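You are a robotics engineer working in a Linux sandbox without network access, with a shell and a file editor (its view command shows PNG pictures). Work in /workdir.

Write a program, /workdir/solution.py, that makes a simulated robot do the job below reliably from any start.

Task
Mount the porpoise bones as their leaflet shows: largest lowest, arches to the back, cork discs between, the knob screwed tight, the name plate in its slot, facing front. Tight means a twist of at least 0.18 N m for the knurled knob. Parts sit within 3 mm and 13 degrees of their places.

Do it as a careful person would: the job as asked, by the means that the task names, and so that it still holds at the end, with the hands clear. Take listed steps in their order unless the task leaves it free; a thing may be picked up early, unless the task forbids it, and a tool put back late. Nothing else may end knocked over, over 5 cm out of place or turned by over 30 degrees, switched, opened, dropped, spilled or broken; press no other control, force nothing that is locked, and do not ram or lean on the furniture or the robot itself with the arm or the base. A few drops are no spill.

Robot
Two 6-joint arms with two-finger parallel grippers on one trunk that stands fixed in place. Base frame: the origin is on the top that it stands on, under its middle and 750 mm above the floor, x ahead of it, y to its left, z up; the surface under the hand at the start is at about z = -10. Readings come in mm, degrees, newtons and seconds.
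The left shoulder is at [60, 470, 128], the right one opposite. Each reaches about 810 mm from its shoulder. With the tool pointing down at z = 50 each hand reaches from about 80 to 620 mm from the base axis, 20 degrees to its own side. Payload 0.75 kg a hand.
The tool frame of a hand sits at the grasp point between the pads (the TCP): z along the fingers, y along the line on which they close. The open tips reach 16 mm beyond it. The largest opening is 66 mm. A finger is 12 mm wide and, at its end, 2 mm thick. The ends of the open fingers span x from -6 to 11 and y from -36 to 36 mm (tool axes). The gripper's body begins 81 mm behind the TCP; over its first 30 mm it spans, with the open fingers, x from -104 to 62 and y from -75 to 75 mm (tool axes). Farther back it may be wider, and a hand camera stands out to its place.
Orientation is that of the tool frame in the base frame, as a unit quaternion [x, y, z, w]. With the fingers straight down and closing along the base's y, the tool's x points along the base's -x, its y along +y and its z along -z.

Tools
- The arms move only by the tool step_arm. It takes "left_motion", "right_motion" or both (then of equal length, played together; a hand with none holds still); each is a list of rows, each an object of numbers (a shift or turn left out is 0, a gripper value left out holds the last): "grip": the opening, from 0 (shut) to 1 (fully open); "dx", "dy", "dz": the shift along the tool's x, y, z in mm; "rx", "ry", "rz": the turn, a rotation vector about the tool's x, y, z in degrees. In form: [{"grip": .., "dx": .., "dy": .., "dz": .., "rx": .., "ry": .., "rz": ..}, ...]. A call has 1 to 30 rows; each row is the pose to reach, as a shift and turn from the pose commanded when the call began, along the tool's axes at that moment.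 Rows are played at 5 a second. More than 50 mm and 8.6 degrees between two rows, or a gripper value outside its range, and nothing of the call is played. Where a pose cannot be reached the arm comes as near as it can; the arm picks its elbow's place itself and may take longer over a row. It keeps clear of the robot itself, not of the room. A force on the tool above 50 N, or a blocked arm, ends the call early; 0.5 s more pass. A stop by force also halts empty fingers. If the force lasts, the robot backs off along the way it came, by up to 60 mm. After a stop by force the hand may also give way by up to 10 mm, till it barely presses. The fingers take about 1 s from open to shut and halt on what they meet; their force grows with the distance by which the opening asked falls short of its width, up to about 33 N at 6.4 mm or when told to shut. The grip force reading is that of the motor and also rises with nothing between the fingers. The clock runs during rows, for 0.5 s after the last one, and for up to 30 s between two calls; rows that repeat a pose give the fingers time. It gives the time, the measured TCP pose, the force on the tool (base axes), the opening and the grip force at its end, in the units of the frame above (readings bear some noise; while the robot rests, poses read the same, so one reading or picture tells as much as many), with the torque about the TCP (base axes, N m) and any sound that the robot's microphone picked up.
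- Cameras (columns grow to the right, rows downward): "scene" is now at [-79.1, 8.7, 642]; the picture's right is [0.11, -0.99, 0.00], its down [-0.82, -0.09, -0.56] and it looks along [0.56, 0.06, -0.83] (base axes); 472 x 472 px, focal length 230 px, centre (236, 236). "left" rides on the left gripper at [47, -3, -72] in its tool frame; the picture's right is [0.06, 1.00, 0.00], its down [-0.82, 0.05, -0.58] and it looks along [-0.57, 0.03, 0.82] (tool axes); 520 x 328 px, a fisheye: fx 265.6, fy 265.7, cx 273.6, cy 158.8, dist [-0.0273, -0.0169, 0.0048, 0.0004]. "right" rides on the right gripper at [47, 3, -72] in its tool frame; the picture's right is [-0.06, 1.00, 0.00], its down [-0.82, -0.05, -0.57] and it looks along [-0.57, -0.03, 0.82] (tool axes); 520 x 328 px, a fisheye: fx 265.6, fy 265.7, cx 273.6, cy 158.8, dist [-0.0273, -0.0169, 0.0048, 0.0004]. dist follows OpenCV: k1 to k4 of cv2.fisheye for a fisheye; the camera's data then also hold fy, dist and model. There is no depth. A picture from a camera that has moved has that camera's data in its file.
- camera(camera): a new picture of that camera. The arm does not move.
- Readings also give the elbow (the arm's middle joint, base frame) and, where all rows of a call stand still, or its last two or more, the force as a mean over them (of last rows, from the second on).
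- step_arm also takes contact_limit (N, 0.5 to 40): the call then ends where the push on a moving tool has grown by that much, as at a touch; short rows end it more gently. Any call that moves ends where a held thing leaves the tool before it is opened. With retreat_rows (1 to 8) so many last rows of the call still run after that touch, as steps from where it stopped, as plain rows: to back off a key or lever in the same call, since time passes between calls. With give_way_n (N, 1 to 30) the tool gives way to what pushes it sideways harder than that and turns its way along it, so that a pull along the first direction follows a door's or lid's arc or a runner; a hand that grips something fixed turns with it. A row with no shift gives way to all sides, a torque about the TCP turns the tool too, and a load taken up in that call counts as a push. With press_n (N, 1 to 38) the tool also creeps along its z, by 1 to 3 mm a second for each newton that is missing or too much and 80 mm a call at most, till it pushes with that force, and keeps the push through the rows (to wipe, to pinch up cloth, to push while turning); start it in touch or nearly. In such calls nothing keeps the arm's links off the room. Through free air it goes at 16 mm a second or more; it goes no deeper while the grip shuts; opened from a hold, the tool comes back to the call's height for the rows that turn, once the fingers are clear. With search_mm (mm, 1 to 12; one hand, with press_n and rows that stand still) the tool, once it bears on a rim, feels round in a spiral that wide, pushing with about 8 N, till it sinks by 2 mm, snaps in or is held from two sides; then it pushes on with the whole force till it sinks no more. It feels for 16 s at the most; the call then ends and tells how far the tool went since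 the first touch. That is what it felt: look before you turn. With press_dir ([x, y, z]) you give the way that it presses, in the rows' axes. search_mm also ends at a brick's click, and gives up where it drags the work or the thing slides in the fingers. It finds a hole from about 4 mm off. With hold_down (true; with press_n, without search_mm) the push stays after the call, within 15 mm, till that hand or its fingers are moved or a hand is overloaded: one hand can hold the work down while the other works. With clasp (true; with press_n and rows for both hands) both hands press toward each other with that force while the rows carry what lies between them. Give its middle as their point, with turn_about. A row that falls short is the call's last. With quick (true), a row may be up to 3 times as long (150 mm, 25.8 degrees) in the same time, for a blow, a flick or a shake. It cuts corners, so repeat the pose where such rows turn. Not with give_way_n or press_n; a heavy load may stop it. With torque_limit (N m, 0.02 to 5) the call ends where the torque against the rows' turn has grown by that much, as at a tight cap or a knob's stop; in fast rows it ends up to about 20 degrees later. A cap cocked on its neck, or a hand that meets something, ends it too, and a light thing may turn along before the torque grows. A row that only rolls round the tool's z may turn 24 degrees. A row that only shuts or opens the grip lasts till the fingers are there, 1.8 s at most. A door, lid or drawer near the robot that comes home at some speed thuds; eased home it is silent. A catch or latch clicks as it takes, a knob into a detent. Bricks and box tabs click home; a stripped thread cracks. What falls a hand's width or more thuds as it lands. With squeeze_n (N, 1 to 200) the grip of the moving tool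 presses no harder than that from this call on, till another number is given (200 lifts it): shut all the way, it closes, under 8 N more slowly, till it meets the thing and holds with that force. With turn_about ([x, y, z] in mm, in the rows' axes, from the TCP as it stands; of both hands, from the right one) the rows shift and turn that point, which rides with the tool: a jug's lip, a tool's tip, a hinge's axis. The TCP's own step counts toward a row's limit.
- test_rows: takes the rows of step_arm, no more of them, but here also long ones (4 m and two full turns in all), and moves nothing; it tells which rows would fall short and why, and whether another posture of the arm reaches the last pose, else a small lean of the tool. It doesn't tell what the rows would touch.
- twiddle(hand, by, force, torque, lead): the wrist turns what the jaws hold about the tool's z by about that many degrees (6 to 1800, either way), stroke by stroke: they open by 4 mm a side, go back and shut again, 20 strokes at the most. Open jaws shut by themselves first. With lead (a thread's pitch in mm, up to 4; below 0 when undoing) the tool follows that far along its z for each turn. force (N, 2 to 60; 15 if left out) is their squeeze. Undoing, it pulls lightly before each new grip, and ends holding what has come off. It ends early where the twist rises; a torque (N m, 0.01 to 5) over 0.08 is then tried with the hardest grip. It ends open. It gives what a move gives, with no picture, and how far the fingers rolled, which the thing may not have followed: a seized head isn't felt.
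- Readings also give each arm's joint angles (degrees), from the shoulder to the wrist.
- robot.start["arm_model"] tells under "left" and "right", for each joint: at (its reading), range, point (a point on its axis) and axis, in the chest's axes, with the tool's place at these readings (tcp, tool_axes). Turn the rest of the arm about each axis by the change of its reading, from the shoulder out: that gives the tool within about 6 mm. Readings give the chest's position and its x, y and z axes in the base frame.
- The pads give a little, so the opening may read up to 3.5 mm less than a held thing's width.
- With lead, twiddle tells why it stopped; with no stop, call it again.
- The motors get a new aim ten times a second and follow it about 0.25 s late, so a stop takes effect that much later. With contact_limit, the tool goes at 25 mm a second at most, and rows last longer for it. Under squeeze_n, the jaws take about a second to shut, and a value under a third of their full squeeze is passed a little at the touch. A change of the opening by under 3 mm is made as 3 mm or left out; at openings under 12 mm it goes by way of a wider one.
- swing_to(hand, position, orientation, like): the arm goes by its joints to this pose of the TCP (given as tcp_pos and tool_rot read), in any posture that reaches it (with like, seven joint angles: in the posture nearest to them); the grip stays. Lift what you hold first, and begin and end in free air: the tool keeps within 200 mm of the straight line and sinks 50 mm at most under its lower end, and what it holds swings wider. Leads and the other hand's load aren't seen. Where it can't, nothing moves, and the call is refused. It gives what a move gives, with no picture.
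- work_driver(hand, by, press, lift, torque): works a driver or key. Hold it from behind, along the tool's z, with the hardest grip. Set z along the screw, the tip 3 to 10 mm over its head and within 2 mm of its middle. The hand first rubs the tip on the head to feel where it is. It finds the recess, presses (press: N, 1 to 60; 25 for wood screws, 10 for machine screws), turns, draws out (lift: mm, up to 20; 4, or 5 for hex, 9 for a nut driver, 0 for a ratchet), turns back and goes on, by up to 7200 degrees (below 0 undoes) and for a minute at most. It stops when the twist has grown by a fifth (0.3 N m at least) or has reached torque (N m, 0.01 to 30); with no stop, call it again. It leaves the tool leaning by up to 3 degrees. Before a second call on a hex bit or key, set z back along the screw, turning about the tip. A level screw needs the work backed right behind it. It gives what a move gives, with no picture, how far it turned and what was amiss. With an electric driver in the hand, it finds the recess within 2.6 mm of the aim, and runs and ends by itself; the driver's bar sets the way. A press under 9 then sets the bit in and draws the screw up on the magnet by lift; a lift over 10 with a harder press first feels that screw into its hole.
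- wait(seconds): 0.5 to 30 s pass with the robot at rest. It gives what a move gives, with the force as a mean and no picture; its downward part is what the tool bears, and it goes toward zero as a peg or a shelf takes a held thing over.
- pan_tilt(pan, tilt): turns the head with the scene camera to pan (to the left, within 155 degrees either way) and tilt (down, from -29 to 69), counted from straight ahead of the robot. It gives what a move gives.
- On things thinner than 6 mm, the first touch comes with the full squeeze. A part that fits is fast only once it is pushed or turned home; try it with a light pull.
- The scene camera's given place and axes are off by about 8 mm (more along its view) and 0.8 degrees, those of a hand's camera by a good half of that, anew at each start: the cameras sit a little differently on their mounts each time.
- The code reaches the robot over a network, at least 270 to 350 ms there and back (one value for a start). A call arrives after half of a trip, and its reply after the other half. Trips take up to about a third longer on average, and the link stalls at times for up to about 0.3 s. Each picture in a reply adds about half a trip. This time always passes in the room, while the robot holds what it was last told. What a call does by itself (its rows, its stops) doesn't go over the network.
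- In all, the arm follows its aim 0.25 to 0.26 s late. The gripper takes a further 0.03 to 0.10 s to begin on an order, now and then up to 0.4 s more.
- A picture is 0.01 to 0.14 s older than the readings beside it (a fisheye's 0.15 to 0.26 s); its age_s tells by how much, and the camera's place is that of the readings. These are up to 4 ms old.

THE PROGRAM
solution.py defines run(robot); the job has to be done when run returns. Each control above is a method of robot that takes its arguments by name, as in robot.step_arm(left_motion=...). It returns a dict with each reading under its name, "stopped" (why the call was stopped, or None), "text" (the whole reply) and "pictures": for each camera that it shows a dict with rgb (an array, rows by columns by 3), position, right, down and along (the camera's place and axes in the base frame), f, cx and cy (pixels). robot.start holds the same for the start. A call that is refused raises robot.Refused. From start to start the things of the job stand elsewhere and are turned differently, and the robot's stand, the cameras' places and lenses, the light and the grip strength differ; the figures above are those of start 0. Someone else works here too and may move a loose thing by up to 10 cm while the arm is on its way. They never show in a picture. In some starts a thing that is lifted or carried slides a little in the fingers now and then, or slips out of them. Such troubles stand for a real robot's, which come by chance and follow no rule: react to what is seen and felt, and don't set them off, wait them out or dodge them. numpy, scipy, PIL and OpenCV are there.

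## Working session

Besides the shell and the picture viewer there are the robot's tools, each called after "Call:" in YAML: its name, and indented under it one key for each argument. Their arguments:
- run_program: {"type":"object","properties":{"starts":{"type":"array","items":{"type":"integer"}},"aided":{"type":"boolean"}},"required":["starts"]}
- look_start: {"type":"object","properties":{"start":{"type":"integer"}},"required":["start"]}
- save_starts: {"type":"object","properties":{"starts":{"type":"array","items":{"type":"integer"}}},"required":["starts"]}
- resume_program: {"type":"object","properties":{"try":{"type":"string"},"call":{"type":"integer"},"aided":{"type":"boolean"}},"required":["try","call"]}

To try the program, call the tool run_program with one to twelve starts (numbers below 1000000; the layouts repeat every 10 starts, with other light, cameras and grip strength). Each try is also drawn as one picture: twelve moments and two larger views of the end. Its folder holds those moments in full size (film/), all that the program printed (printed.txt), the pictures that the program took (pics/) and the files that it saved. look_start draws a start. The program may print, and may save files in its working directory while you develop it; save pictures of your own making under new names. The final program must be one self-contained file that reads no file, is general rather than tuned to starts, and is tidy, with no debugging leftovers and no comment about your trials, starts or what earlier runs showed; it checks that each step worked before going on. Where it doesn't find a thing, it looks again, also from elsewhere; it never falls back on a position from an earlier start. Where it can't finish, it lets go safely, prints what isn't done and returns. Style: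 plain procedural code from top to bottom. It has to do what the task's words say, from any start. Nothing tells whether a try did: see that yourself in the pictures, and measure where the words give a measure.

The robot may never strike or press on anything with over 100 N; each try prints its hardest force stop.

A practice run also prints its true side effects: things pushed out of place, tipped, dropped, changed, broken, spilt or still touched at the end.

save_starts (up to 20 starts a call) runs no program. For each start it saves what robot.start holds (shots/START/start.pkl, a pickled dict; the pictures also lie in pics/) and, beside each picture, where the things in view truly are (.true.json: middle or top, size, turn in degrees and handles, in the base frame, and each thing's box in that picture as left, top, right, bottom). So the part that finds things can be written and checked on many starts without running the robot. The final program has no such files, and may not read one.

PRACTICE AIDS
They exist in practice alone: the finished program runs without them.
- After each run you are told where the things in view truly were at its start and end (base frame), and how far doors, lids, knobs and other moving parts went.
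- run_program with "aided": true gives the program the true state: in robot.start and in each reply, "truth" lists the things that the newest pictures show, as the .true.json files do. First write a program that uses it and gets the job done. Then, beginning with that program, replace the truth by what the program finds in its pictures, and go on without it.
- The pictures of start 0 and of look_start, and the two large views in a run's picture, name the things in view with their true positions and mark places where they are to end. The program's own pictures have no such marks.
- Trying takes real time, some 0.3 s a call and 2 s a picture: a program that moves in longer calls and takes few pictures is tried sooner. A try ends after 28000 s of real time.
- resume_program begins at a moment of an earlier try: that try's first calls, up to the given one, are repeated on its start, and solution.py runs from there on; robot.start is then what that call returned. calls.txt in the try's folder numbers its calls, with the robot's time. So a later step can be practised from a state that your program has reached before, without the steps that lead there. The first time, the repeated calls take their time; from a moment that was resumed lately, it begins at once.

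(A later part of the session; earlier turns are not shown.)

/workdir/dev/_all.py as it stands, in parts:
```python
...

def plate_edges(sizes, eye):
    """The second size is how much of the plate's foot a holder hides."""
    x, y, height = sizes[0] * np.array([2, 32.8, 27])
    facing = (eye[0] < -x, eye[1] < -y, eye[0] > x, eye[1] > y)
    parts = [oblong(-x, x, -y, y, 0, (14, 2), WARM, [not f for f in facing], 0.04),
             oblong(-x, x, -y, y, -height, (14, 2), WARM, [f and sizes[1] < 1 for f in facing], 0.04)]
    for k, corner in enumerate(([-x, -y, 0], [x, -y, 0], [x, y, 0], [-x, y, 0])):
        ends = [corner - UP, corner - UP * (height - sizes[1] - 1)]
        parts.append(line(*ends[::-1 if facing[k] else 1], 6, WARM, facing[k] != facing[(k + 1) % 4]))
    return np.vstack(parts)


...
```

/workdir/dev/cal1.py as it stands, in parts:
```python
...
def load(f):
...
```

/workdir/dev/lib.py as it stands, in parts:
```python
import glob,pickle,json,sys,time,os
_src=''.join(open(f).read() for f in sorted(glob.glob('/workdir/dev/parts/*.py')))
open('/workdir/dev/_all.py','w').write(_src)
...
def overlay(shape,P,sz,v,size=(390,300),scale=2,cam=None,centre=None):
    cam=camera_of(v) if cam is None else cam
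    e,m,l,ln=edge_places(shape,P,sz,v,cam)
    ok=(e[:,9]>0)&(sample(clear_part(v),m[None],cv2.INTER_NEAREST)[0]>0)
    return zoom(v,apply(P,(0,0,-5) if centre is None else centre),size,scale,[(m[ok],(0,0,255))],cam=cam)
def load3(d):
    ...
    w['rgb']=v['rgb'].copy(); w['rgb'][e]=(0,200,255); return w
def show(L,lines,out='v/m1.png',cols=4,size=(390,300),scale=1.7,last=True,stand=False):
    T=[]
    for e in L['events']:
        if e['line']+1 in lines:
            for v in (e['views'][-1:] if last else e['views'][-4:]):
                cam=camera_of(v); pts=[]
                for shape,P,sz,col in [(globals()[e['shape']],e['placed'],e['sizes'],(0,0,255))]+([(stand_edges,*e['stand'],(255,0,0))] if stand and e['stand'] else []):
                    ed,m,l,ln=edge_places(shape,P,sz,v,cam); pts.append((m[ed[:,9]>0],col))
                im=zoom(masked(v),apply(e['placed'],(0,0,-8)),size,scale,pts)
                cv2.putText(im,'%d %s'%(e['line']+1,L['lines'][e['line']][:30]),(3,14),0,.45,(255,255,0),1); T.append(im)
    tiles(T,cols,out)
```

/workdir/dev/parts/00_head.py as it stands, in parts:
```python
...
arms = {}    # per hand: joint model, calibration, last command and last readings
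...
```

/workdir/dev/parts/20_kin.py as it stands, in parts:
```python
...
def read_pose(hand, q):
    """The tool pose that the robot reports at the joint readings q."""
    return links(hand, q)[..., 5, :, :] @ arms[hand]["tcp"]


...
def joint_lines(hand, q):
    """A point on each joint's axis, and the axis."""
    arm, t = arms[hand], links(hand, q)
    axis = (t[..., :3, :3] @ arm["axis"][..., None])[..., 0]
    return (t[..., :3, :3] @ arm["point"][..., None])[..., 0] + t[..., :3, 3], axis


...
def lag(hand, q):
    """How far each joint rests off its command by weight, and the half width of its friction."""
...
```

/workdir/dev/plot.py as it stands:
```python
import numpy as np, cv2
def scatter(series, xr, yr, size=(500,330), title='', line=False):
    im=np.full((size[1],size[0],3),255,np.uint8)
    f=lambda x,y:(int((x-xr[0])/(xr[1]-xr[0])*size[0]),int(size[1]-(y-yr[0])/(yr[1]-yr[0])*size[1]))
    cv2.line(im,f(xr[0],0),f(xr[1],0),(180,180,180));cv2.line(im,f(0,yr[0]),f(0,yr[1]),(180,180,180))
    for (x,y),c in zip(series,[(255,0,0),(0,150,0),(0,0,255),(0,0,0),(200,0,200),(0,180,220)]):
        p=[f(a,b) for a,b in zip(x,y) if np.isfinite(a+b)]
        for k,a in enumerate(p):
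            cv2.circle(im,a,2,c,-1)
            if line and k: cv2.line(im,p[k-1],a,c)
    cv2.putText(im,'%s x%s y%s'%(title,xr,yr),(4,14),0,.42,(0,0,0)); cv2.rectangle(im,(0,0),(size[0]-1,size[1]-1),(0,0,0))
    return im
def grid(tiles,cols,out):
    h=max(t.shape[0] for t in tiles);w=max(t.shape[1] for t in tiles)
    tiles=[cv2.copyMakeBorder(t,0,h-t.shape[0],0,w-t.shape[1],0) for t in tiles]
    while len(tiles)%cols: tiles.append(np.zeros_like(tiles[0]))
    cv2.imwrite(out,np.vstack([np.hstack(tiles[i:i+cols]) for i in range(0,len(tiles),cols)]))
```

```bash
cd /workdir; ls runs | tail -9; for s in 18 3; do echo "== $s"; tail -n +16 runs/017_start$s/log.txt | cut -c1-260 | grep -v checkpoint | head -75; done
```

```text
016_start10
017_start10
017_start12
017_start14
017_start18
017_start25
017_start3
017_start6
017_start7
== 18
[105] stand [-0.  -0.2  0.1 -0.3 -0.  -0.1] 99.96 0.76
[105] plan plate (np.float64(7.854874417734312), 'left') (40, 22, 11.680499725539654)
[110] measure name plate 2 [-0.2 -1.1 -0.1  0.   0.  -0.1] 0.66
[114] measure name plate 3 [ 0.   0.  -0.2  0.   0.  -0. ] 0.70
[117] before closing [-0.2 -0.5 -0.5 -0.1 -0.   0.4]
[118] width 3.50 4.44
[119] held name plate [-0.5  1.2  0.4 -1.   1.5 -0.7] 0.65 1.00 [-0.5  1.2  0.4 -1.   1.5 -0.7]
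[121] held name plate [-1.2 -0.5 -1.8  0.6 -6.7  0.7] 0.82 0.94 [-1.2 -0.5 -1.8  0.6 -6.7  0.7]
[125] held name plate [ 2.8 -0.  -0.6  0.5  6.2 -0.2] 0.51 1.00 [ 2.8 -0.  -0.6  0.5  6.2 -0.2]
[125] stand [ 0.1  0.4 -0.  -0.   0.   0.3] 0.70
[130] held name plate [ 0.4  0.1 -1.7  0.3  0.4 -0.2] 0.77 0.98 [ 0.4  0.1 -1.7  0.3  0.4 -0.2]
[130] over [1.9 5.9 3.1] [  7.8 -11.9  -0. ] [([288.0, -95.0, 55.0], -93.0, 14, [36.0, 75.0]), ([339.0, -100.0, 112.0], -94.0, 0, [2.0, 223.0])]
[132] held name plate [ 0.1 -0.2  0.3 -0.3  0.7  0.2] 0.86 1.00 [ 0.1 -0.2  0.3 -0.3  0.7  0.2]
[132] touch [5.5 4.5 1.9] [  7.6 -12.5   0. ] [([291.0, -97.0, 54.0], -93.0, 14, [35.0, 73.0]), ([339.0, -100.0, 112.0], -94.0, 0, [2.0, 223.0])]
[134] held name plate [ 0.1 -0.   0.  -0.1 -0.  -0.1] 0.88 0.95 [-0.7  0.4 -0.2 -0.6 -4.8 -0.7]
[134] bear [ 2.7  8.4 -2. ] [  9.4 -12.2  -0.2] [([287.0, -93.0, 52.0], -94.0, 13, [35.0, 69.0]), ([339.0, -100.0, 112.0], -94.0, 0, [2.0, 223.0])]
[136] held name plate [-1.1  0.4 -0.7 -1.3 -6.  -0. ] 0.88 1.00 [-1.1  0.4 -0.7 -1.3 -6.  -0. ]
[136] upright [ 0.4  7.1 -0.2] [ 8.7  0.1 -0.7] [([288.0, -91.0, 49.0], -95.0, 2, [33.0, 66.0]), ([339.0, -100.0, 112.0], -94.0, 0, [2.0, 223.0])]
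[138] held name plate [ 0.2 -0.2  0.1  0.1  0.   0.2] 1.00 1.00 [ 0.1 -0.3  0.7  1.1  0.1  0.3]
[138] end [ 0.8  2.3 -6.8] [8.3 0.1 0.2] [([288.0, -98.0, 46.0], -95.0, 7, [27.0, 66.0]), ([339.0, -100.0, 112.0], -94.0, 0, [2.0, 223.0])]
[140] held name plate [ 0.  -0.2  0.   0.   0.   0.1] 0.83 0.84 [-1.7  0.  -0.9  0.7 -5.4 -0.2]
[140] level [ 0.6  2.  -5.3] [-0.2 -0.2 -0. ] [([289.0, -95.0, 43.0], -94.0, 2, [27.0, 59.0]), ([339.0, -100.0, 112.0], -94.0, 0, [2.0, 223.0])]
[142] held name plate [ 0.  0.  0. -0.  0. -0.] 0.83 0.80 [-0.1 -0.   0.7  0.9 -0.4 -0.1]
[142] press [-0.1  2.2 -5.7] [ 0.1 -0.7 -0.6] [([288.0, -95.0, 43.0], -95.0, 2, [27.0, 59.0]), ([338.0, -100.0, 112.0], -94.0, 0, [2.0, 223.0])]
[146] measure name plate 1 [-0.1  0.3 -1.3  0.2  0.7 -0.5] 0.71
[146] plate [-0.   2.6  2.4  0.3  0.  -1.4] {'name': 'name plate', 'centre': [288.0, -95.0, 42.0], 'size': [73.0, 4.0, 30.0], 'yaw': -95.0, 'tilt': 0, 'foot_top_z': [27.0, 57.0]}
[147] plan knob (np.float64(0.01877798371570627), 'right') (0, 90)
[152] measure knob 2 [ 0.1  0.1 -0.4  3.   0.1 -0. ] 0.99
[155] measure knob 3 [-0.1 -0.2  0.5 -0.  -0.2 -0. ] 0.94
[156] before closing [ 0.2 -0.7  0.2  0.1  0.   0.4]
[157] width 26.20 26.99
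[158] held knob [-1.4  0.7 -1.3 -0.1 -0.2 -0. ] 1.00 1.00 [-1.6  0.7 -1.5 -0.6  1.   0. ]
[160] held knob [-0.2  0.2 -0.2 -0.  -0.  -0. ] 1.00 1.00 [-0.3  0.3 -0.4  0.3  0.9  0. ]
[166] hold [ 6.3 -0.   1.6  0.2 -2.2  0.7] [-1.1, 1.3, 28.6]
[168] held knob [ 0.1  0.9  0.3  3.3 -1.6  0. ] 0.81 0.95 [ 0.1  0.9  0.3  3.3 -1.6  0. ]
[168] stand [-0.4 -0.3  0.   0.   0.   0. ] 0.54
[171]   down 4 [0.1 0.1 0. ]
[172]   down 8 [0.1 0.1 0.1]
[173]   down 12 [ 1.2 -0.4 -2. ]
[175] started [  0.6  -0.1 -11.1   0.    0.1   0. ]
[178] measure knob 1 [ 0.1 -1.4 -0.1  0.   0.   0. ] 0.83
[184]  stroke [ 1.4 -0.5  0.2  0.1 -0.3  0.2] 0.07 [('knur', [344.0, -100.0], 149.0, 214.0), ('bone', [338.0, -100.0], -94.0, 2.0)]
[187] measure knob 1 [ 0.  -0.5 -0.3  0.   0.   0. ] 0.67
[191]  stroke [-0.1  0.8  0.4  0.1 -0.2  0.3] 0.03 [('knur', [344.0, -100.0], -18.0, 213.0), ('bone', [338.0, -100.0], -94.0, 2.0)]
[194] measure knob 1 [ 0.  -0.1  0.1  0.   0.   0. ] 0.86
[197]  stroke [ 1.4 -0.1 -0.8  0.2 -0.3  0.2] 0.04 [('knur', [344.0, -100.0], 172.0, 213.0), ('bone', [338.0, -100.0], -94.0, 2.0)]
[200] measure knob 1 [ 0.3 -0.1 -0.4  0.   0.   0. ] 0.75
[203]  stroke [ 0.8  0.  -1.1  0.2 -0.3  0. ] -0.03 [('knur', [344.0, -100.0], 3.0, 212.0), ('bone', [338.0, -100.0], -94.0, 2.0)]
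[206] measure knob 1 [ 0.1 -0.  -0.4  0.   0.   0. ] 0.80
[209]  stroke [-1.   1.3 -0.9  0.3  0.   0.5] 0.08 [('knur', [344.0, -100.0], -167.0, 212.0), ('bone', [338.0, -100.0], -94.0, 2.0)]
[212] measure knob 1 [-0.2 -0.2 -0.2  0.   0.   0. ] 0.83
[215]  stroke [-0.   0.9 -0.3  0.3 -0.1  0.3] 0.09 [('knur', [344.0, -100.0], 23.0, 212.0), ('bone', [338.0, -100.0], -94.0, 2.0)]
[218] measure knob 1 [ 0.2  0.1 -0.5  0.   0.   0. ] 0.83
[221]  stroke [-1.1  1.3 -1.3  0.1  0.1  0.3] 0.02 [('knur', [344.0, -100.0], -145.0, 211.0), ('bone', [338.0, -100.0], -94.0, 2.0)]
[224] measure knob 1 [ 0.1  0.  -0.5  0.   0.   0. ] 0.86
[227]  stroke [-0.6  0.9 -0.3  0.  -0.   0.3] 0.08 [('knur', [344.0, -100.0], 43.0, 211.0), ('bone', [338.0, -100.0], -94.0, 2.0)]
[230] measure knob 1 [-0.2 -0.1 -0.1  0.   0.   0. ] 0.74
[233]  stroke [-0.4  0.8 -0.   0.2 -0.   0. ] 0.08 [('knur', [344.0, -100.0], -128.0, 210.0), ('bone', [338.0, -100.0], -94.0, 2.0)]
[236] measure knob 1 [ 0.  -0.  -0.3  0.   0.   0. ] 0.80
[239]  stroke [-0.3  0.9 -2.4  0.2 -0.   0. ] 0.05 [('knur', [344.0, -100.0], 64.0, 210.0), ('bone', [338.0, -100.0], -94.0, 2.0)]
[242] measure knob 1 [ 0.2 -0.1 -0.5  0.   0.   0. ] 0.77
[245]  stroke [-0.3  1.2 -3.6 -0.3  0.3  0.4] 0.04 [('knur', [344.0, -100.0], -107.0, 210.0), ('bone', [338.0, -100.0], -94.0, 2.0)]
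[248] measure knob 1 [-0.1 -0.1 -0.4  0.   0.   0. ] 0.86
[252]  stroke [ 0.2  0.5 -0.5  0.2  0.2  0. ] 0.04 [('knur', [344.0, -100.0], 83.0, 209.0), ('bone', [338.0, -100.0], -94.0, 2.0)]
[255] measure knob 1 [ 0.1 -0.1 -0.4  0.   0.   0. ] 0.77
[258]  stroke [-0.7  1.3 -0.3  0.2  0.1  0.2] 0.04 [('knur', [344.0, -100.0], -85.0, 209.0), ('bone', [338.0, -100.0], -94.0, 2.0)]
[261] measure knob 1 [-0.2  0.  -0.4  0.   0.   0. ] 0.83
[264]  stroke [-0.2  0.8  0.2  0.2  0.1  0.3] 0.08 [('knur', [343.0, -100.0], 103.0, 208.0), ('bone', [338.0, -100.0], -94.0, 2.0)]
[267] measure knob 1 [-0.2  0.2 -0.4  0.   0.   0. ] 0.83
[270] stop right stopped in row 17 (right hand): the torque grew by the amount asked; the commanded pose is now the measured one [-0.03, -0.01, -0.25] [0.1, 1.3, 0.2]
[271] STOP [('knur', [343.0, -100.0], 16.0, 208.0), ('bone', [338.0, -100.0], -94.0, 2.0)]
[274] measure knob 1 [-0.2  0.  -0.   0.   0.   0. ] 0.92
[277]  tight 26 [ 0.2 -0.6  0.5  0.1 -0.1  0.4] 0.33 [('knur', [343.0, -100.0], 13.0, 208.0), ('bone', [338.0, -100.0], -94.0, 2.0)]
[281] stop left row 1 steps farther than a row can; nothing moved None None
[282] Traceback (most recent call last):
== 3
[105] stand [-0.6  0.4  0.   0.2  0.4  0.1] 99.69 0.85
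[105] plan plate (np.float64(14.727696015575138), 'right') (40, 22, 6.993634330136703)
[110] measure name plate 2 [-1.9  0.2  1.2  0.   0.   0.1] 0.51
[110] TROUBLE the name plate is not where it was
[110] plan knob (np.float64(0.014913655675436094), 'right') (0, 90)
[115] measure knob 2 [ 0.   0.5 -0.1  0.   0.  -0. ] 0.93
[118] measure knob 3 [-0.2 -0.3  0.5  0.   0.   0. ] 0.89
[120] before closing [-0.2  0.  -0.1 -0.2 -0.1  0.2]
[121] width 22.90 23.45
[122] held knob [-0.3  0.8 -0.5 -0.1 -0.  -0. ] 1.00 1.00 [-0.2  0.9 -0.7  0.4 -0.2  0. ]
[124] held knob [ 0.   0.  -0.1 -0.   0.  -0. ] 1.00 1.00 [ 0.2  0.  -0.3 -0.3 -0.6  0. ]
[129] hold [ 4.6  0.2  0.3  0.3 -1.7  0.3] [-0.2, 0.8, 24.1]
[131] held knob [ 0.  0. -0.  0.  0. -0.] 0.90 0.87 [-0.1  0.9  0.5  4.1 -1.3  0. ]
[131] stand [-0.3 -0.3  0.   0.   0.   0. ] 0.77
[138]   down 4 [-0.2 -0.4  0.7]
[139]   down 8 [ 0.3 -0.2  0.5]
[140]   down 12 [ 0.2 -0.2 -3.2]
[142] started [ -2.1   0.8 -17.4  -0.8   0.6   0.2]
[145] measure knob 1 [-0.3 -1.3 -0.4  0.   0.   0. ] 0.74
[148]  stroke [ 3.3 -2.6  0.3 -0.1 -0.3 -0.3] 0.05 [('knur', [287.0, -52.0], 52.0, 182.0), ('bone', [282.0, -52.0], -91.0, 0.0)]
[151] measure knob 1 [-0.8  0.1 -0.1  0.   0.   0. ] 0.50
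[154]  stroke [ 7.9 -6.  -0.4 -0.6 -0.4 -1.1] 0.05 [('knur', [289.0, -54.0], -129.0, 182.0), ('bone', [284.0, -54.0], -94.0, 0.0)]
[157] measure knob 1 [ 0.3 -0.9 -0.1  0.   0.   0. ] 0.31
[157] Traceback (most recent call last):
  File "solution.py", line 1396, in run
    inner_run(Counted(robot))
    ~~~~~~~~~^^^^^^^^^^^^^^^^
  File "solution.py", line 1362, in run
    grip_knob(hand, knob, pitch, sweep - 5, 12)
    ~~~~~~~~~^^^^^^^^^^^^^^^^^^^^^^^^^^^^^^^^^^
  File "solution.py", line 1186, in grip_knob
    raise Trouble("the knob is not on the rod")
<run_path>.Trouble: the knob is not on the rod
```

View /workdir/runs/017_start3/film.png

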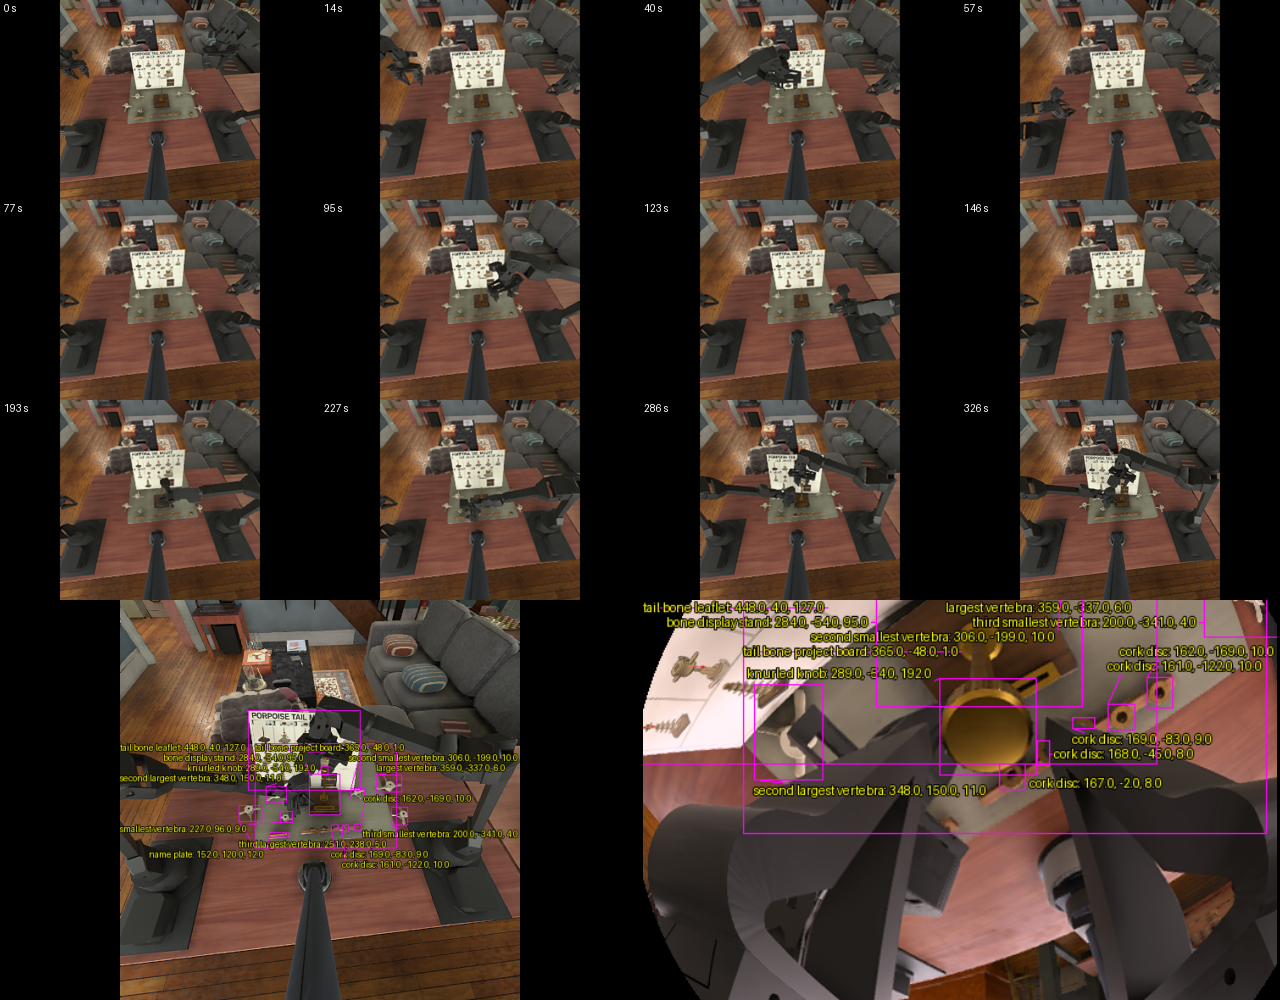

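```bash
cd /workdir && cat > dev/t14.py <<'E'
import pickle,sys
L=pickle.load(open('runs/%s/log.pkl'%sys.argv[1],'rb'))
a,b,k=map(int,sys.argv[2:5])
for n,name,r in L['replies']:
    if a<=n<=b and 't' in r and n%k==0:
        T={t['name']:t for t in r.get('truth',[])}
        print(n,name[:4],round(r['t']),r['left_wrist_force'],r['left_tcp_pos'],[(q[:9],T[q]['centre'],T[q]['yaw'],T[q]['tilt']) for q in T if any(w in q for w in('leaflet','board','stand','third largest'))])
E
python dev/t14.py 017_start3 120 157 2; python dev/t14.py 017_start18 160 280 12;  for s in 14 6 12 10; do echo "== $s"; tail -n +17 runs/017_start$s/log.txt | cut -c1-200 | grep -v 'checkpoint\|held\|^  ' | head -32; done
```

```text
120 step 239 [0.4, -0.7, 2.2] [166.3, 408.4, 267.0] [('third lar', [243.0, 228.0, 7.0], 73.0, 12), ('bone disp', [281.0, -50.0, 95.0], -89.0, 0), ('tail bone', [365.0, -48.0, 1.0], -89.0, 0), ('tail bone', [508.0, -44.0, 127.0], -89.0, 0)]
126 step 256 [-1.2, 3.3, 0.7] [254.6, 30.4, 72.3] [('third lar', [243.0, 228.0, 7.0], 73.0, 12), ('bone disp', [281.0, -50.0, 95.0], -89.0, 0), ('tail bone', [365.0, -48.0, 1.0], -89.0, 0), ('tail bone', [508.0, -44.0, 127.0], -89.0, 0)]
128 step 260 [-0.3, -0.2, 5.1] [254.8, -9.5, 38.8] [('third lar', [243.0, 228.0, 7.0], 73.0, 12), ('bone disp', [281.0, -50.0, 95.0], -89.0, 0), ('tail bone', [365.0, -48.0, 1.0], -89.0, 0), ('tail bone', [508.0, -43.0, 127.0], -89.0, 0)]
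130 step 266 [-0.7, -0.6, 21.3] [259.2, -8.6, 38.6] [('third lar', [247.0, 225.0, 7.0], 75.0, 13), ('bone disp', [281.0, -49.0, 95.0], -89.0, 0), ('tail bone', [365.0, -48.0, 1.0], -89.0, 0), ('tail bone', [489.0, -29.0, 127.0], -91.0, 0)]
132 step 268 [-0.5, -0.2, 21.6] [259.2, -8.6, 38.6] [('third lar', [248.0, 227.0, 7.0], 75.0, 12), ('bone disp', [281.0, -49.0, 95.0], -89.0, 0), ('tail bone', [365.0, -48.0, 1.0], -89.0, 0), ('tail bone', [483.0, -25.0, 127.0], -91.0, 0)]
134 step 270 [-1.0, 0.1, 26.9] [259.3, -8.6, 38.6] [('third lar', [249.0, 230.0, 7.0], 75.0, 10), ('bone disp', [281.0, -49.0, 95.0], -89.0, 0), ('tail bone', [365.0, -48.0, 1.0], -89.0, 0), ('tail bone', [480.0, -24.0, 127.0], -92.0, 0)]
136 step 272 [-0.5, -0.6, 19.2] [259.2, -8.5, 38.6] [('third lar', [249.0, 234.0, 5.0], 78.0, 2), ('bone disp', [281.0, -49.0, 95.0], -89.0, 0), ('tail bone', [365.0, -48.0, 1.0], -89.0, 0), ('tail bone', [477.0, -23.0, 127.0], -93.0, 0)]
138 step 274 [-1.2, -0.5, 23.8] [259.2, -8.5, 38.6] [('third lar', [249.0, 235.0, 5.0], 81.0, 1), ('bone disp', [281.0, -49.0, 95.0], -89.0, 0), ('tail bone', [365.0, -48.0, 1.0], -89.0, 0), ('tail bone', [474.0, -21.0, 127.0], -93.0, 0)]
140 step 276 [0.4, -0.5, 20.4] [259.1, -8.5, 38.6] [('third lar', [249.0, 236.0, 5.0], 82.0, 1), ('bone disp', [281.0, -49.0, 95.0], -89.0, 0), ('tail bone', [365.0, -48.0, 1.0], -89.0, 0), ('tail bone', [471.0, -20.0, 127.0], -94.0, 0)]
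142 step 284 [-0.7, 0.1, 19.5] [259.1, -8.5, 38.6] [('third lar', [248.0, 236.0, 5.0], 85.0, 1), ('bone disp', [281.0, -50.0, 95.0], -89.0, 0), ('tail bone', [365.0, -48.0, 1.0], -89.0, 0), ('tail bone', [463.0, -16.0, 127.0], -95.0, 0)]
144 step 291 [0.3, 0.4, 22.9] [259.1, -8.4, 38.6] [('third lar', [247.0, 237.0, 5.0], 92.0, 1), ('bone disp', [281.0, -50.0, 95.0], -89.0, 0), ('tail bone', [365.0, -48.0, 1.0], -89.0, 0), ('tail bone', [454.0, -10.0, 127.0], -96.0, 0)]
146 step 293 [0.3, -0.6, 21.6] [259.1, -8.4, 38.6] [('third lar', [248.0, 238.0, 5.0], 93.0, 0), ('bone disp', [281.0, -50.0, 95.0], -89.0, 0), ('tail bone', [365.0, -48.0, 1.0], -89.0, 0), ('tail bone', [452.0, -9.0, 127.0], -97.0, 0)]
148 step 301 [0.6, -0.4, 24.7] [259.1, -8.4, 38.6] [('third lar', [248.0, 238.0, 5.0], 94.0, 0), ('bone disp', [282.0, -52.0, 95.0], -91.0, 0), ('tail bone', [365.0, -48.0, 1.0], -89.0, 0), ('tail bone', [447.0, -4.0, 127.0], -97.0, 0)]
150 step 308 [0.3, -0.4, 21.8] [259.1, -8.4, 38.6] [('third lar', [249.0, 239.0, 5.0], 98.0, 0), ('bone disp', [282.0, -52.0, 95.0], -91.0, 0), ('tail bone', [365.0, -48.0, 1.0], -89.0, 0), ('tail bone', [447.0, -2.0, 127.0], -97.0, 0)]
152 step 310 [-0.2, 1.5, 29.4] [259.1, -8.4, 38.6] [('third lar', [249.0, 239.0, 5.0], 99.0, 0), ('bone disp', [282.0, -52.0, 95.0], -91.0, 0), ('tail bone', [365.0, -48.0, 1.0], -89.0, 0), ('tail bone', [447.0, -1.0, 127.0], -97.0, 0)]
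154 step 318 [-0.9, 0.4, 22.2] [259.1, -8.4, 38.6] [('third lar', [249.0, 238.0, 5.0], 100.0, 0), ('bone disp', [284.0, -54.0, 95.0], -94.0, 0), ('tail bone', [365.0, -48.0, 1.0], -89.0, 0), ('tail bone', [447.0, 2.0, 127.0], -97.0, 0)]
156 step 325 [-0.4, 0.5, 24.6] [259.1, -8.4, 38.6] [('third lar', [250.0, 238.0, 5.0], 103.0, 0), ('bone disp', [284.0, -54.0, 95.0], -94.0, 0), ('tail bone', [365.0, -48.0, 1.0], -89.0, 0), ('tail bone', [448.0, 4.0, 127.0], -97.0, 0)]
180 step 363 [-1.2, 1.6, 28.7] [332.0, -39.2, 43.6] [('third lar', [329.0, 125.0, 14.0], -171.0, 0), ('bone disp', [338.0, -100.0, 112.0], -94.0, 0), ('tail bone', [435.0, -107.0, 4.0], -94.0, 0), ('tail bone', [603.0, -120.0, 128.0], -94.0, 0)]
192 step 399 [-0.7, 1.2, 28.1] [332.0, -39.3, 43.6] [('third lar', [330.0, 124.0, 14.0], -171.0, 0), ('bone disp', [338.0, -100.0, 112.0], -94.0, 0), ('tail bone', [435.0, -107.0, 4.0], -94.0, 0), ('tail bone', [603.0, -120.0, 128.0], -94.0, 0)]
204 step 438 [-1.5, 1.6, 29.2] [332.0, -39.3, 43.6] [('third lar', [330.0, 124.0, 14.0], -171.0, 0), ('bone disp', [338.0, -100.0, 112.0], -94.0, 0), ('tail bone', [435.0, -107.0, 4.0], -94.0, 0), ('tail bone', [603.0, -120.0, 128.0], -94.0, 0)]
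216 step 478 [-1.3, 1.5, 29.3] [332.1, -39.4, 43.6] [('third lar', [331.0, 123.0, 14.0], -171.0, 0), ('bone disp', [338.0, -100.0, 112.0], -94.0, 0), ('tail bone', [435.0, -107.0, 4.0], -94.0, 0), ('tail bone', [603.0, -120.0, 128.0], -94.0, 0)]
228 step 518 [-0.8, 0.6, 29.2] [332.1, -39.4, 43.6] [('third lar', [332.0, 122.0, 14.0], -171.0, 0), ('bone disp', [338.0, -100.0, 112.0], -94.0, 0), ('tail bone', [435.0, -107.0, 4.0], -94.0, 0), ('tail bone', [603.0, -120.0, 128.0], -94.0, 0)]
240 step 556 [-1.9, 1.9, 26.2] [332.1, -39.4, 43.6] [('third lar', [332.0, 121.0, 14.0], -171.0, 0), ('bone disp', [338.0, -100.0, 112.0], -94.0, 0), ('tail bone', [435.0, -107.0, 4.0], -94.0, 0), ('tail bone', [603.0, -120.0, 128.0], -94.0, 0)]
252 step 595 [-0.7, 0.1, 28.4] [332.2, -39.5, 43.6] [('third lar', [333.0, 121.0, 14.0], -171.0, 0), ('bone disp', [338.0, -100.0, 112.0], -94.0, 0), ('tail bone', [435.0, -107.0, 4.0], -94.0, 0), ('tail bone', [603.0, -120.0, 128.0], -94.0, 0)]
264 step 634 [-0.8, 1.3, 28.2] [332.2, -39.5, 43.6] [('third lar', [334.0, 120.0, 14.0], -171.0, 0), ('bone disp', [338.0, -100.0, 112.0], -94.0, 0), ('tail bone', [435.0, -107.0, 4.0], -94.0, 0), ('tail bone', [603.0, -120.0, 128.0], -94.0, 0)]
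276 step 660 [0.5, 0.2, 1.0] [332.0, -39.4, 44.2] [('third lar', [334.0, 119.0, 14.0], -171.0, 0), ('bone disp', [338.0, -100.0, 112.0], -94.0, 0), ('tail bone', [435.0, -107.0, 4.0], -94.0, 0), ('tail bone', [603.0, -120.0, 128.0], -94.0, 0)]
== 14
[105] plan plate (np.float64(4.840973780191828), 'right') (35, 22, 8.507819987246428)
[110] measure name plate 2 [-2.9  1.8  0.9  0.   0.   0. ] 0.85
[113] measure name plate 3 [-0.1  0.   0.4  0.   0.  -0. ] 0.92
[116] before closing [-0.3 -0.1 -0.1 -0.1 -0.3  0.1]
[117] width 3.20 4.24
[124] stand [-1.4 -0.4  0.  -0.   0.  -0.5] 0.77
[128] over [ 2.2  8.4 -0.8] [ -8.4 -11.9   0.3] [([302.0, -65.0, 54.0], -95.0, 15, [34.0, 74.0]), ([352.0, -60.0, 108.0], -94.0, 0, [2.0, 213.0])]
[130] touch [ 2.1  6.3 -0.5] [ -7.6 -11.9  -0.1] [([303.0, -63.0, 51.0], -95.0, 14, [34.0, 68.0]), ([352.0, -60.0, 108.0], -94.0, 0, [2.0, 213.0])]
[132] bear [-0.6 14.2 -5. ] [ -9.9 -10.8  -0. ] [([300.0, -70.0, 46.0], -95.0, 13, [29.0, 64.0]), ([352.0, -60.0, 108.0], -94.0, 0, [2.0, 213.0])]
[134] upright [-0.9 16.1 -6.9] [-8.3  0.4  0.1] [([302.0, -71.0, 46.0], -94.0, 8, [26.0, 65.0]), ([352.0, -60.0, 108.0], -94.0, 0, [2.0, 213.0])]
[136] end [-1.3 -0.1 -7.1] [-8.   0.1 -0.1] [([304.0, -56.0, 44.0], -94.0, 6, [26.0, 62.0]), ([352.0, -60.0, 108.0], -94.0, 0, [2.0, 213.0])]
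[138] level [-0.1  0.5 -3.4] [-0.1 -0.2 -0.1] [([303.0, -58.0, 42.0], -94.0, 4, [26.0, 58.0]), ([352.0, -60.0, 108.0], -94.0, 0, [2.0, 213.0])]
[140] press [-0.1  2.2 -3.8] [ 5.1 -2.6  0.5] [([303.0, -58.0, 42.0], -94.0, 4, [26.0, 57.0]), ([352.0, -60.0, 108.0], -94.0, 0, [2.0, 213.0])]
[144] measure name plate 1 [ 1.5  0.  -0.1 -0.2 -0.   0.6] 0.41
[144] plate [-2.  -4.1  2.1  3.8 -4.2  0.1] {'name': 'name plate', 'centre': [303.0, -58.0, 40.0], 'size': [70.0, 4.0, 29.0], 'yaw': -94.0, 'tilt': 0, 'foot_top_z': [26.0, 55.0]}
[145] plan knob (np.float64(0.46595467823106396), 'right') (5, 90)
[150] measure knob 2 [-0.4  0.3  0.2  0.   0.   0. ] 0.99
[153] measure knob 3 [ 0.1 -0.   0.1  0.   0.   0. ] 0.96
[156] before closing [ 0.   0.1 -0.3 -0.1 -0.2  0.1]
[157] width 24.80 25.77
[168] hold [ 6.3  3.   0.   1.4 -1.9  0.8] [-0.1, 1.4, 29.5]
[170] stand [ 0.3 -0.5 -0.   0.   0.   0. ] 0.57
[176]   down 4 [-0.1 -0.4  0.2]
[177]   down 8 [ 0.5 -0.  -0.3]
[178]   down 12 [ 0.5 -0.4 -3.6]
[179] started [  1.2   0.6 -10.4  -0.2   0.    0.1]
[182] measure knob 1 [ 0.4 -1.3  0.2  0.   0.   0. ] 0.83
[185]  stroke [ 1.1 -0.7  0.5 -0.2 -0.3  0.2] 0.04 [('knur', [357.0, -62.0], 120.0, 204.0), ('bone', [352.0, -62.0], -95.0, 2.0)]
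[188] measure knob 1 [ 0.5 -0.7 -0.8  0.   0.   0. ] 0.54
[190]  stroke [ 2.7 -1.7 -1.2 -0.1 -0.4  0.2] -0.01 [('knur', [358.0, -63.0], -46.0, 204.0), ('bone', [353.0, -62.0], -95.0, 2.0)]
[193] measure knob 1 [ 0.3 -1.4  0.   0.   0.   0. ] 0.77
[199]  stroke [ 0.3  0.9  3.8  0.3 -0.5 -0. ] 0.01 [('knur', [358.0, -63.0], 136.0, 203.0), ('bone', [353.0, -62.0], -95.0, 2.0)]
== 6
[105] plan plate (np.float64(6.40491066632508), 'right') (35, 22, 8.659655421836362)
[110] measure name plate 2 [ 2.8 -1.5 -1.8  0.   0.  -0.1] 0.53
[110] TROUBLE the name plate is not where it was
[110] plan knob (np.float64(0.004166613232482464), 'right') (0, 90)
[115] measure knob 2 [-0.1  0.  -0.9  0.   0.  -0. ] 0.97
[118] measure knob 3 [ 0.   0.2 -0.   0.   0.  -0. ] 0.90
[119] before closing [ 0.3 -0.5 -0.1 -0.   0.  -0.2]
[120] width 25.20 26.25
[129] hold [ 6.3 -0.9  2.   0.2 -2.8  0.3] [-0.5, 1.1, 27.2]
[131] stand [ 0.6  0.6 -0.   0.   0.   0. ] 0.61
[137]   down 4 [-0.1 -1.  -0.8]
[138]   down 8 [ 0.3 -0.9  0.5]
[139]   down 12 [ 1.2 -0.6 -1.5]
[140] started [ -0.6   0.3 -18.7  -0.8   0.8   0.1]
[143] measure knob 1 [ 0.1 -0.9  0.4  0.   0.   0. ] 0.67
[147]  stroke [ 0.9 -0.3 -0.3  0.   0.1 -0.1] 0.06 [('knur', [322.0, -95.0], -74.0, 205.0), ('bone', [317.0, -95.0], -92.0, -1.0)]
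[150] measure knob 1 [ 0.1 -0.4 -0.1  0.   0.   0. ] 0.72
[152]  stroke [ 2.7 -2.3 -1.1 -0.1 -0.1 -0.2] 0.01 [('knur', [323.0, -97.0], 106.0, 204.0), ('bone', [318.0, -97.0], -93.0, -1.0)]
[155] measure knob 1 [ 0.8 -0.6 -0.7  0.   0.   0. ] 0.44
[155] Traceback (most recent call last):
<run_path>.Trouble: the knob is not on the rod

== 12
[105] plan plate (np.float64(7.2378587834156605), 'right') (40, 22, 7.611523665688503)
[110] measure name plate 2 [ 0.1  1.3  0.3  0.   0.  -0.3] 0.88
[113] measure name plate 3 [0.1 0.3 0.1 0.  0.  0.1] 0.83
[114] before closing [-0.4 -0.1 -0.2 -0.3  0.   0.1]
[115] width 2.80 3.94
[116] TROUBLE the name plate is not in the fingers
[118] plan knob (np.float64(5.805669671383664), 'right') (15, 70)
[123] measure knob 2 [-0.1  0.4 -1.1  0.   0.  -0. ] 1.00
[126] measure knob 3 [-0.1 -0.1  0.4  0.   0.  -0. ] 0.98
[129] before closing [-0.3  0.9  0.  -0.2  0.1 -0. ]
[130] width 23.50 23.93
[137] Traceback (most recent call last):
<run_path>.Trouble: the left hand cannot reach its place

== 10
[105] plan plate (np.float64(5.987474956168611), 'right') (40, 22, 8.083442170952333)
[110] measure name plate 2 [-2.7 -0.1 -1.1  0.   0.   0.3] 0.52
[110] TROUBLE the name plate is not where it was
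[110] plan knob (np.float64(4.323815144844258), 'left') (20, 90)
[112] stop left None [-0.01, 0.01, -0.02] [-0.9, 3.5, -1.5]
[113] Traceback (most recent call last):
<run_path>.Trouble: the left arm stopped: out of reach
```

```bash
cd /workdir && cat > dev/t15.py <<'E'
from lib import *
for run in ('017_start18','017_start3','017_start14','017_start6'):
    L=pickle.load(open('runs/%s/log.pkl'%run,'rb'))
    f=sorted(glob.glob('runs/%s/state*.pkl'%run))[-2]; n=int(f.split('state')[-1][:-4])
    a,w=pickle.load(open(f,'rb')); arms.update(a)
    R=[r for k,_,r in L['replies'] if abs(k-n)<6 and 't' in r]
    F=np.mean([r['left_wrist_force'] for r in R],0); M=np.mean([r['left_torque'] for r in R],0)
    q=arms['left']['q']; P,A=joint_lines('left',q); tcp=read_pose('left',q)[:3,3]
    tau=-(np.cross(A,tcp-P)@F/1000+A@M); dq=arms['left']['aim']-q-lag('left',q)[0]
    print(run,F,M,'tau',tau,'dq',dq,'K',tau/np.radians(dq))
L=pickle.load(open('runs/017_start10/log.pkl','rb'))
print([r['text'][:420] for k,_,r in L['replies'] if k==112])
E
python dev/t15.py; python - <<'E'
import sys; sys.path.insert(0,'/workdir/dev')
from lib import *
os.chdir('/workdir')
T=[]
for st in (3,6,10,12,18,14):
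    L=load3('runs/017_start%d'%st)
    E=[e for e in L['events'] if e['shape']=='plate_edges' and len(e['views'])<5]
    for e in {3:E[:1],6:E[:1],10:E[:1],12:E[2:3],18:E[3:6],14:E[4:5]+E[-1:]}[st]:
        for v in e['views'][-2:]:
            im=overlay(plate_edges,e['placed'],e['sizes'],v,(390,330),1.6); cv2.putText(im,'%d %s'%(st,L['lines'][e['line']][:22]),(3,14),0,.45,(255,255,0),1); T.append(im)
tiles(T,4,'v/m1.png')
E
```

```text
017_start18 [-0.89  0.88 25.57] [-0.18 -0.07  0.04] tau [-0.17 14.77  9.39 -1.17 -1.62 -0.  ] dq [-0.03  3.49  2.53 -0.75 -0.84 -0.54] K [338.64 242.38 212.57  89.27 110.63   0.41]
017_start3 [-0.09  0.09 23.19] [-0.06  0.01 -0.03] tau [-0.05 11.93  7.93 -1.27 -0.91  0.01] dq [ 0.    3.16  2.09 -1.69 -0.76  0.69] K [-6577.47   216.48   217.97    43.27    68.59     1.16]
017_start14 [-0.73  0.54 25.02] [-0.22  0.02  0.01] tau [-0.19 13.67  8.8  -1.35 -1.75 -0.05] dq [-0.06  3.43  2.28 -1.02 -0.94 -0.58] K [190.55 228.07 221.4   76.13 106.36   5.26]
017_start6 [-0.04 -0.07 25.19] [-0.22  0.03 -0.05] tau [-0.08 14.3   9.18 -1.8  -1.54  0.  ] dq [-0.06  3.51  2.32 -2.5  -1.21  0.95] K [ 81.68 233.3  226.58  41.19  73.01   0.23]
['t: 240.4\nleft_tcp_pos: [269.9, 24.2, 224.0]\nleft_tool_rot: [0.549, 0.815, -0.113, 0.147]\nleft_wrist_force: [-0.9, 3.5, -1.5]\nleft_torque: [-0.01, 0.01, -0.02]\nleft_gripper_width: 48.0\nleft_finger_force: 0.1\nleft_joint angles: [63.7, 12.0, 0.0, 77.8, 3.0, 69.1, -4.8]\nleft_elbow: [114.1, 362.1, 409.2]\nleft hand out of reach, approached as far as the arm can: row 19 (row 19: the arm would meet the other arm; short by 25']
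```

View /workdir/v/m1.png

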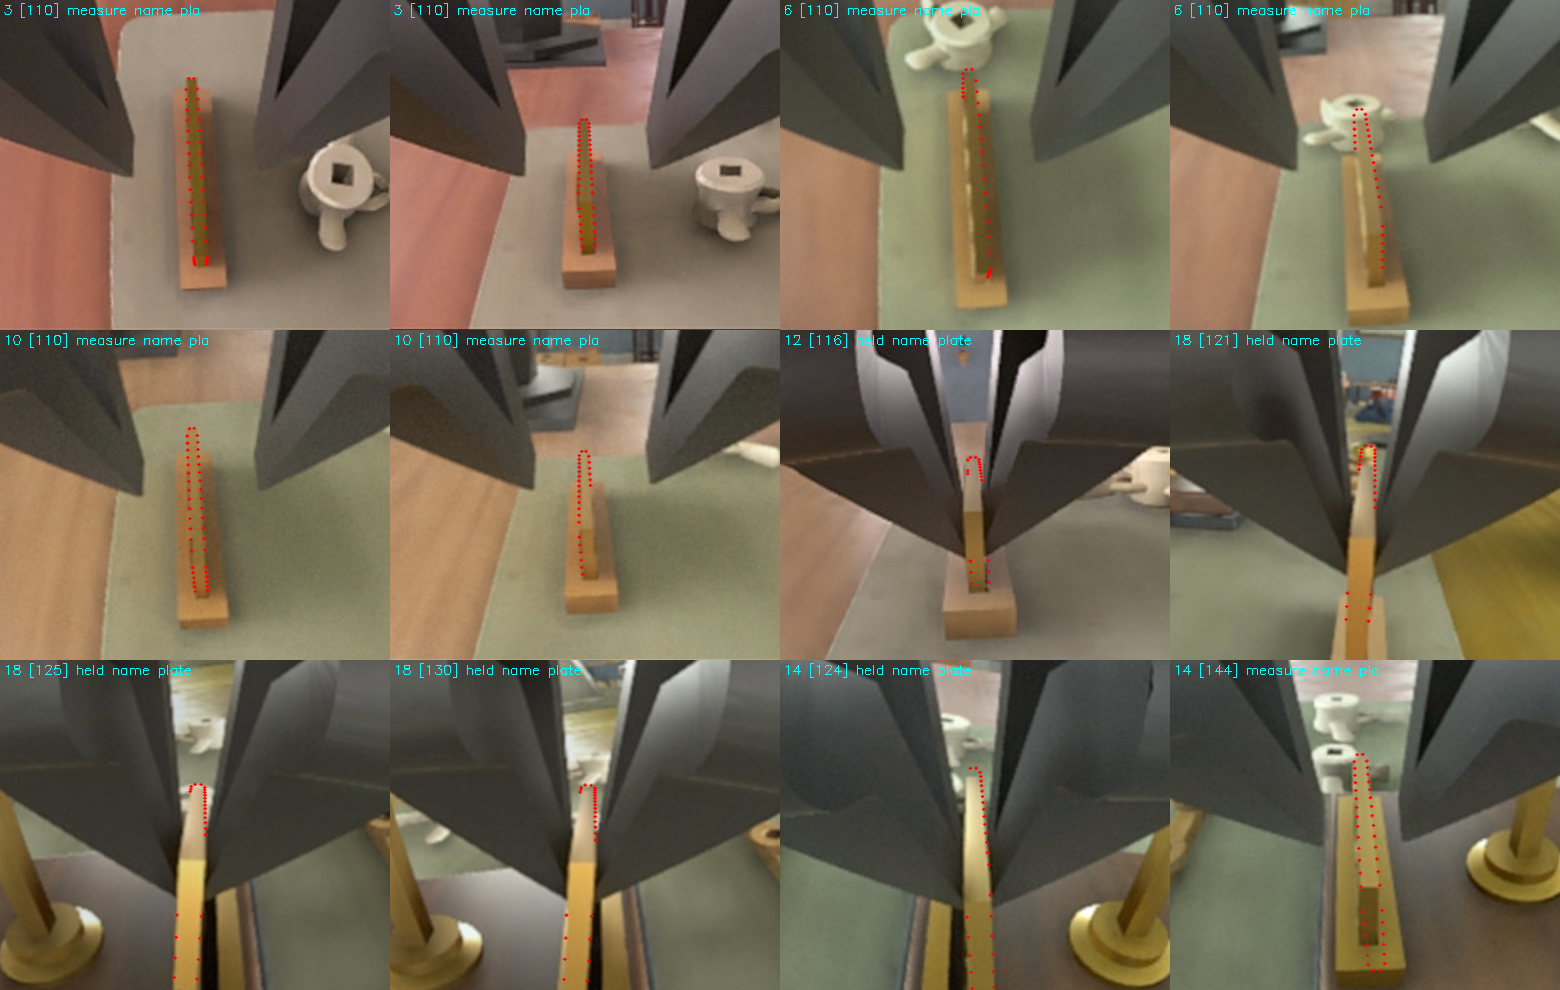

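```bash
cd /workdir && ls -l --time-style=full-iso runs/017_*/log.txt | cut -c24-100; ls -l --time-style=full-iso runs/017_start18/state*.pkl | cut -c30-100 | head -5; cat > dev/t16.py <<'E'
from lib import *
A={}
for st in range(30):
    for cam in('scene','left','right'):
        for t in json.load(open('shots/%d/pics/000_%s.true.json'%(st,cam)))['things']:
            if 'disc' not in t['name']: A.setdefault((st%10,t['name']),{})[st]=t
for l in range(10):
    print(l,[(st,t['centre'],t['yaw'],t['size'][2]) for st,t in A.get((l,'bone display stand'),{}).items()],[(t['centre'],t['size']) for st,t in A.get((l,'tail bone leaflet'),{}).items()][:1],[(t['size']) for st,t in A.get((l,'tail bone project board'),{}).items()][:1])
E
python dev/t16.py
```

```text
t 2427 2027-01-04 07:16:49.779887416 +0000 runs/017_start10/log.txt
t 2429 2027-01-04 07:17:45.393013903 +0000 runs/017_start12/log.txt
t 6216 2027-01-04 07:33:32.026971978 +0000 runs/017_start14/log.txt
t 8896 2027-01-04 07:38:38.271684851 +0000 runs/017_start18/log.txt
t  559 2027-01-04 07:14:28.031181499 +0000 runs/017_start25/log.txt
t 2992 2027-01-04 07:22:16.322407987 +0000 runs/017_start3/log.txt
t 2992 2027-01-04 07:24:45.214340513 +0000 runs/017_start6/log.txt
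t  559 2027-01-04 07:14:31.366275735 +0000 runs/017_start7/log.txt
07 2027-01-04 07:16:38.745320013 +0000 runs/017_start18/state105.pkl
91 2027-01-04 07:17:07.023419309 +0000 runs/017_start18/state121.pkl
42 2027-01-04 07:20:54.869290277 +0000 runs/017_start18/state176.pkl
42 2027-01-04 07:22:24.040192427 +0000 runs/017_start18/state185.pkl
42 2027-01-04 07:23:45.029556595 +0000 runs/017_start18/state192.pkl
0 [(0, [320.0, 31.0, 95.0], -88.0, 199.0), (10, [320.0, 31.0, 95.0], -88.0, 199.0), (20, [320.0, 31.0, 95.0], -88.0, 199.0)] [([555.0, 43.0, 122.0], [398.0, 182.0, 251.0])] [[543.0, 504.0, 15.0]]
1 [(11, [256.0, -56.0, 102.0], -94.0, 202.0)] [([498.0, -73.0, 132.0], [415.0, 190.0, 262.0])] [[552.0, 513.0, 15.0]]
2 [(2, [391.0, -34.0, 99.0], -89.0, 196.0), (12, [391.0, -34.0, 99.0], -89.0, 196.0), (22, [391.0, -34.0, 99.0], -89.0, 196.0)] [] []
3 [(3, [281.0, -50.0, 95.0], -89.0, 192.0), (13, [281.0, -50.0, 95.0], -89.0, 192.0)] [([508.0, -44.0, 127.0], [404.0, 185.0, 255.0])] [[523.0, 485.0, 14.0]]
4 [(4, [352.0, -60.0, 108.0], -94.0, 211.0), (14, [352.0, -60.0, 108.0], -94.0, 211.0), (24, [352.0, -60.0, 108.0], -94.0, 211.0)] [([602.0, -75.0, 132.0], [411.0, 189.0, 260.0])] [[575.0, 534.0, 15.0]]
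5 [] [] []
6 [(6, [317.0, -95.0, 107.0], -92.0, 215.0), (26, [317.0, -95.0, 107.0], -92.0, 215.0)] [([562.0, -92.0, 122.0], [388.0, 178.0, 245.0])] [[588.0, 546.0, 16.0]]
7 [] [] []
8 [(8, [338.0, -100.0, 112.0], -94.0, 221.0), (18, [339.0, -100.0, 112.0], -94.0, 221.0), (28, [339.0, -100.0, 112.0], -94.0, 221.0)] [([603.0, -120.0, 128.0], [398.0, 182.0, 251.0])] [[602.0, 559.0, 16.0]]
9 [(9, [336.0, -38.0, 106.0], -83.0, 219.0), (29, [336.0, -38.0, 106.0], -83.0, 219.0)] [([598.0, -8.0, 124.0], [404.0, 185.0, 255.0])] [[598.0, 556.0, 16.0]]
```

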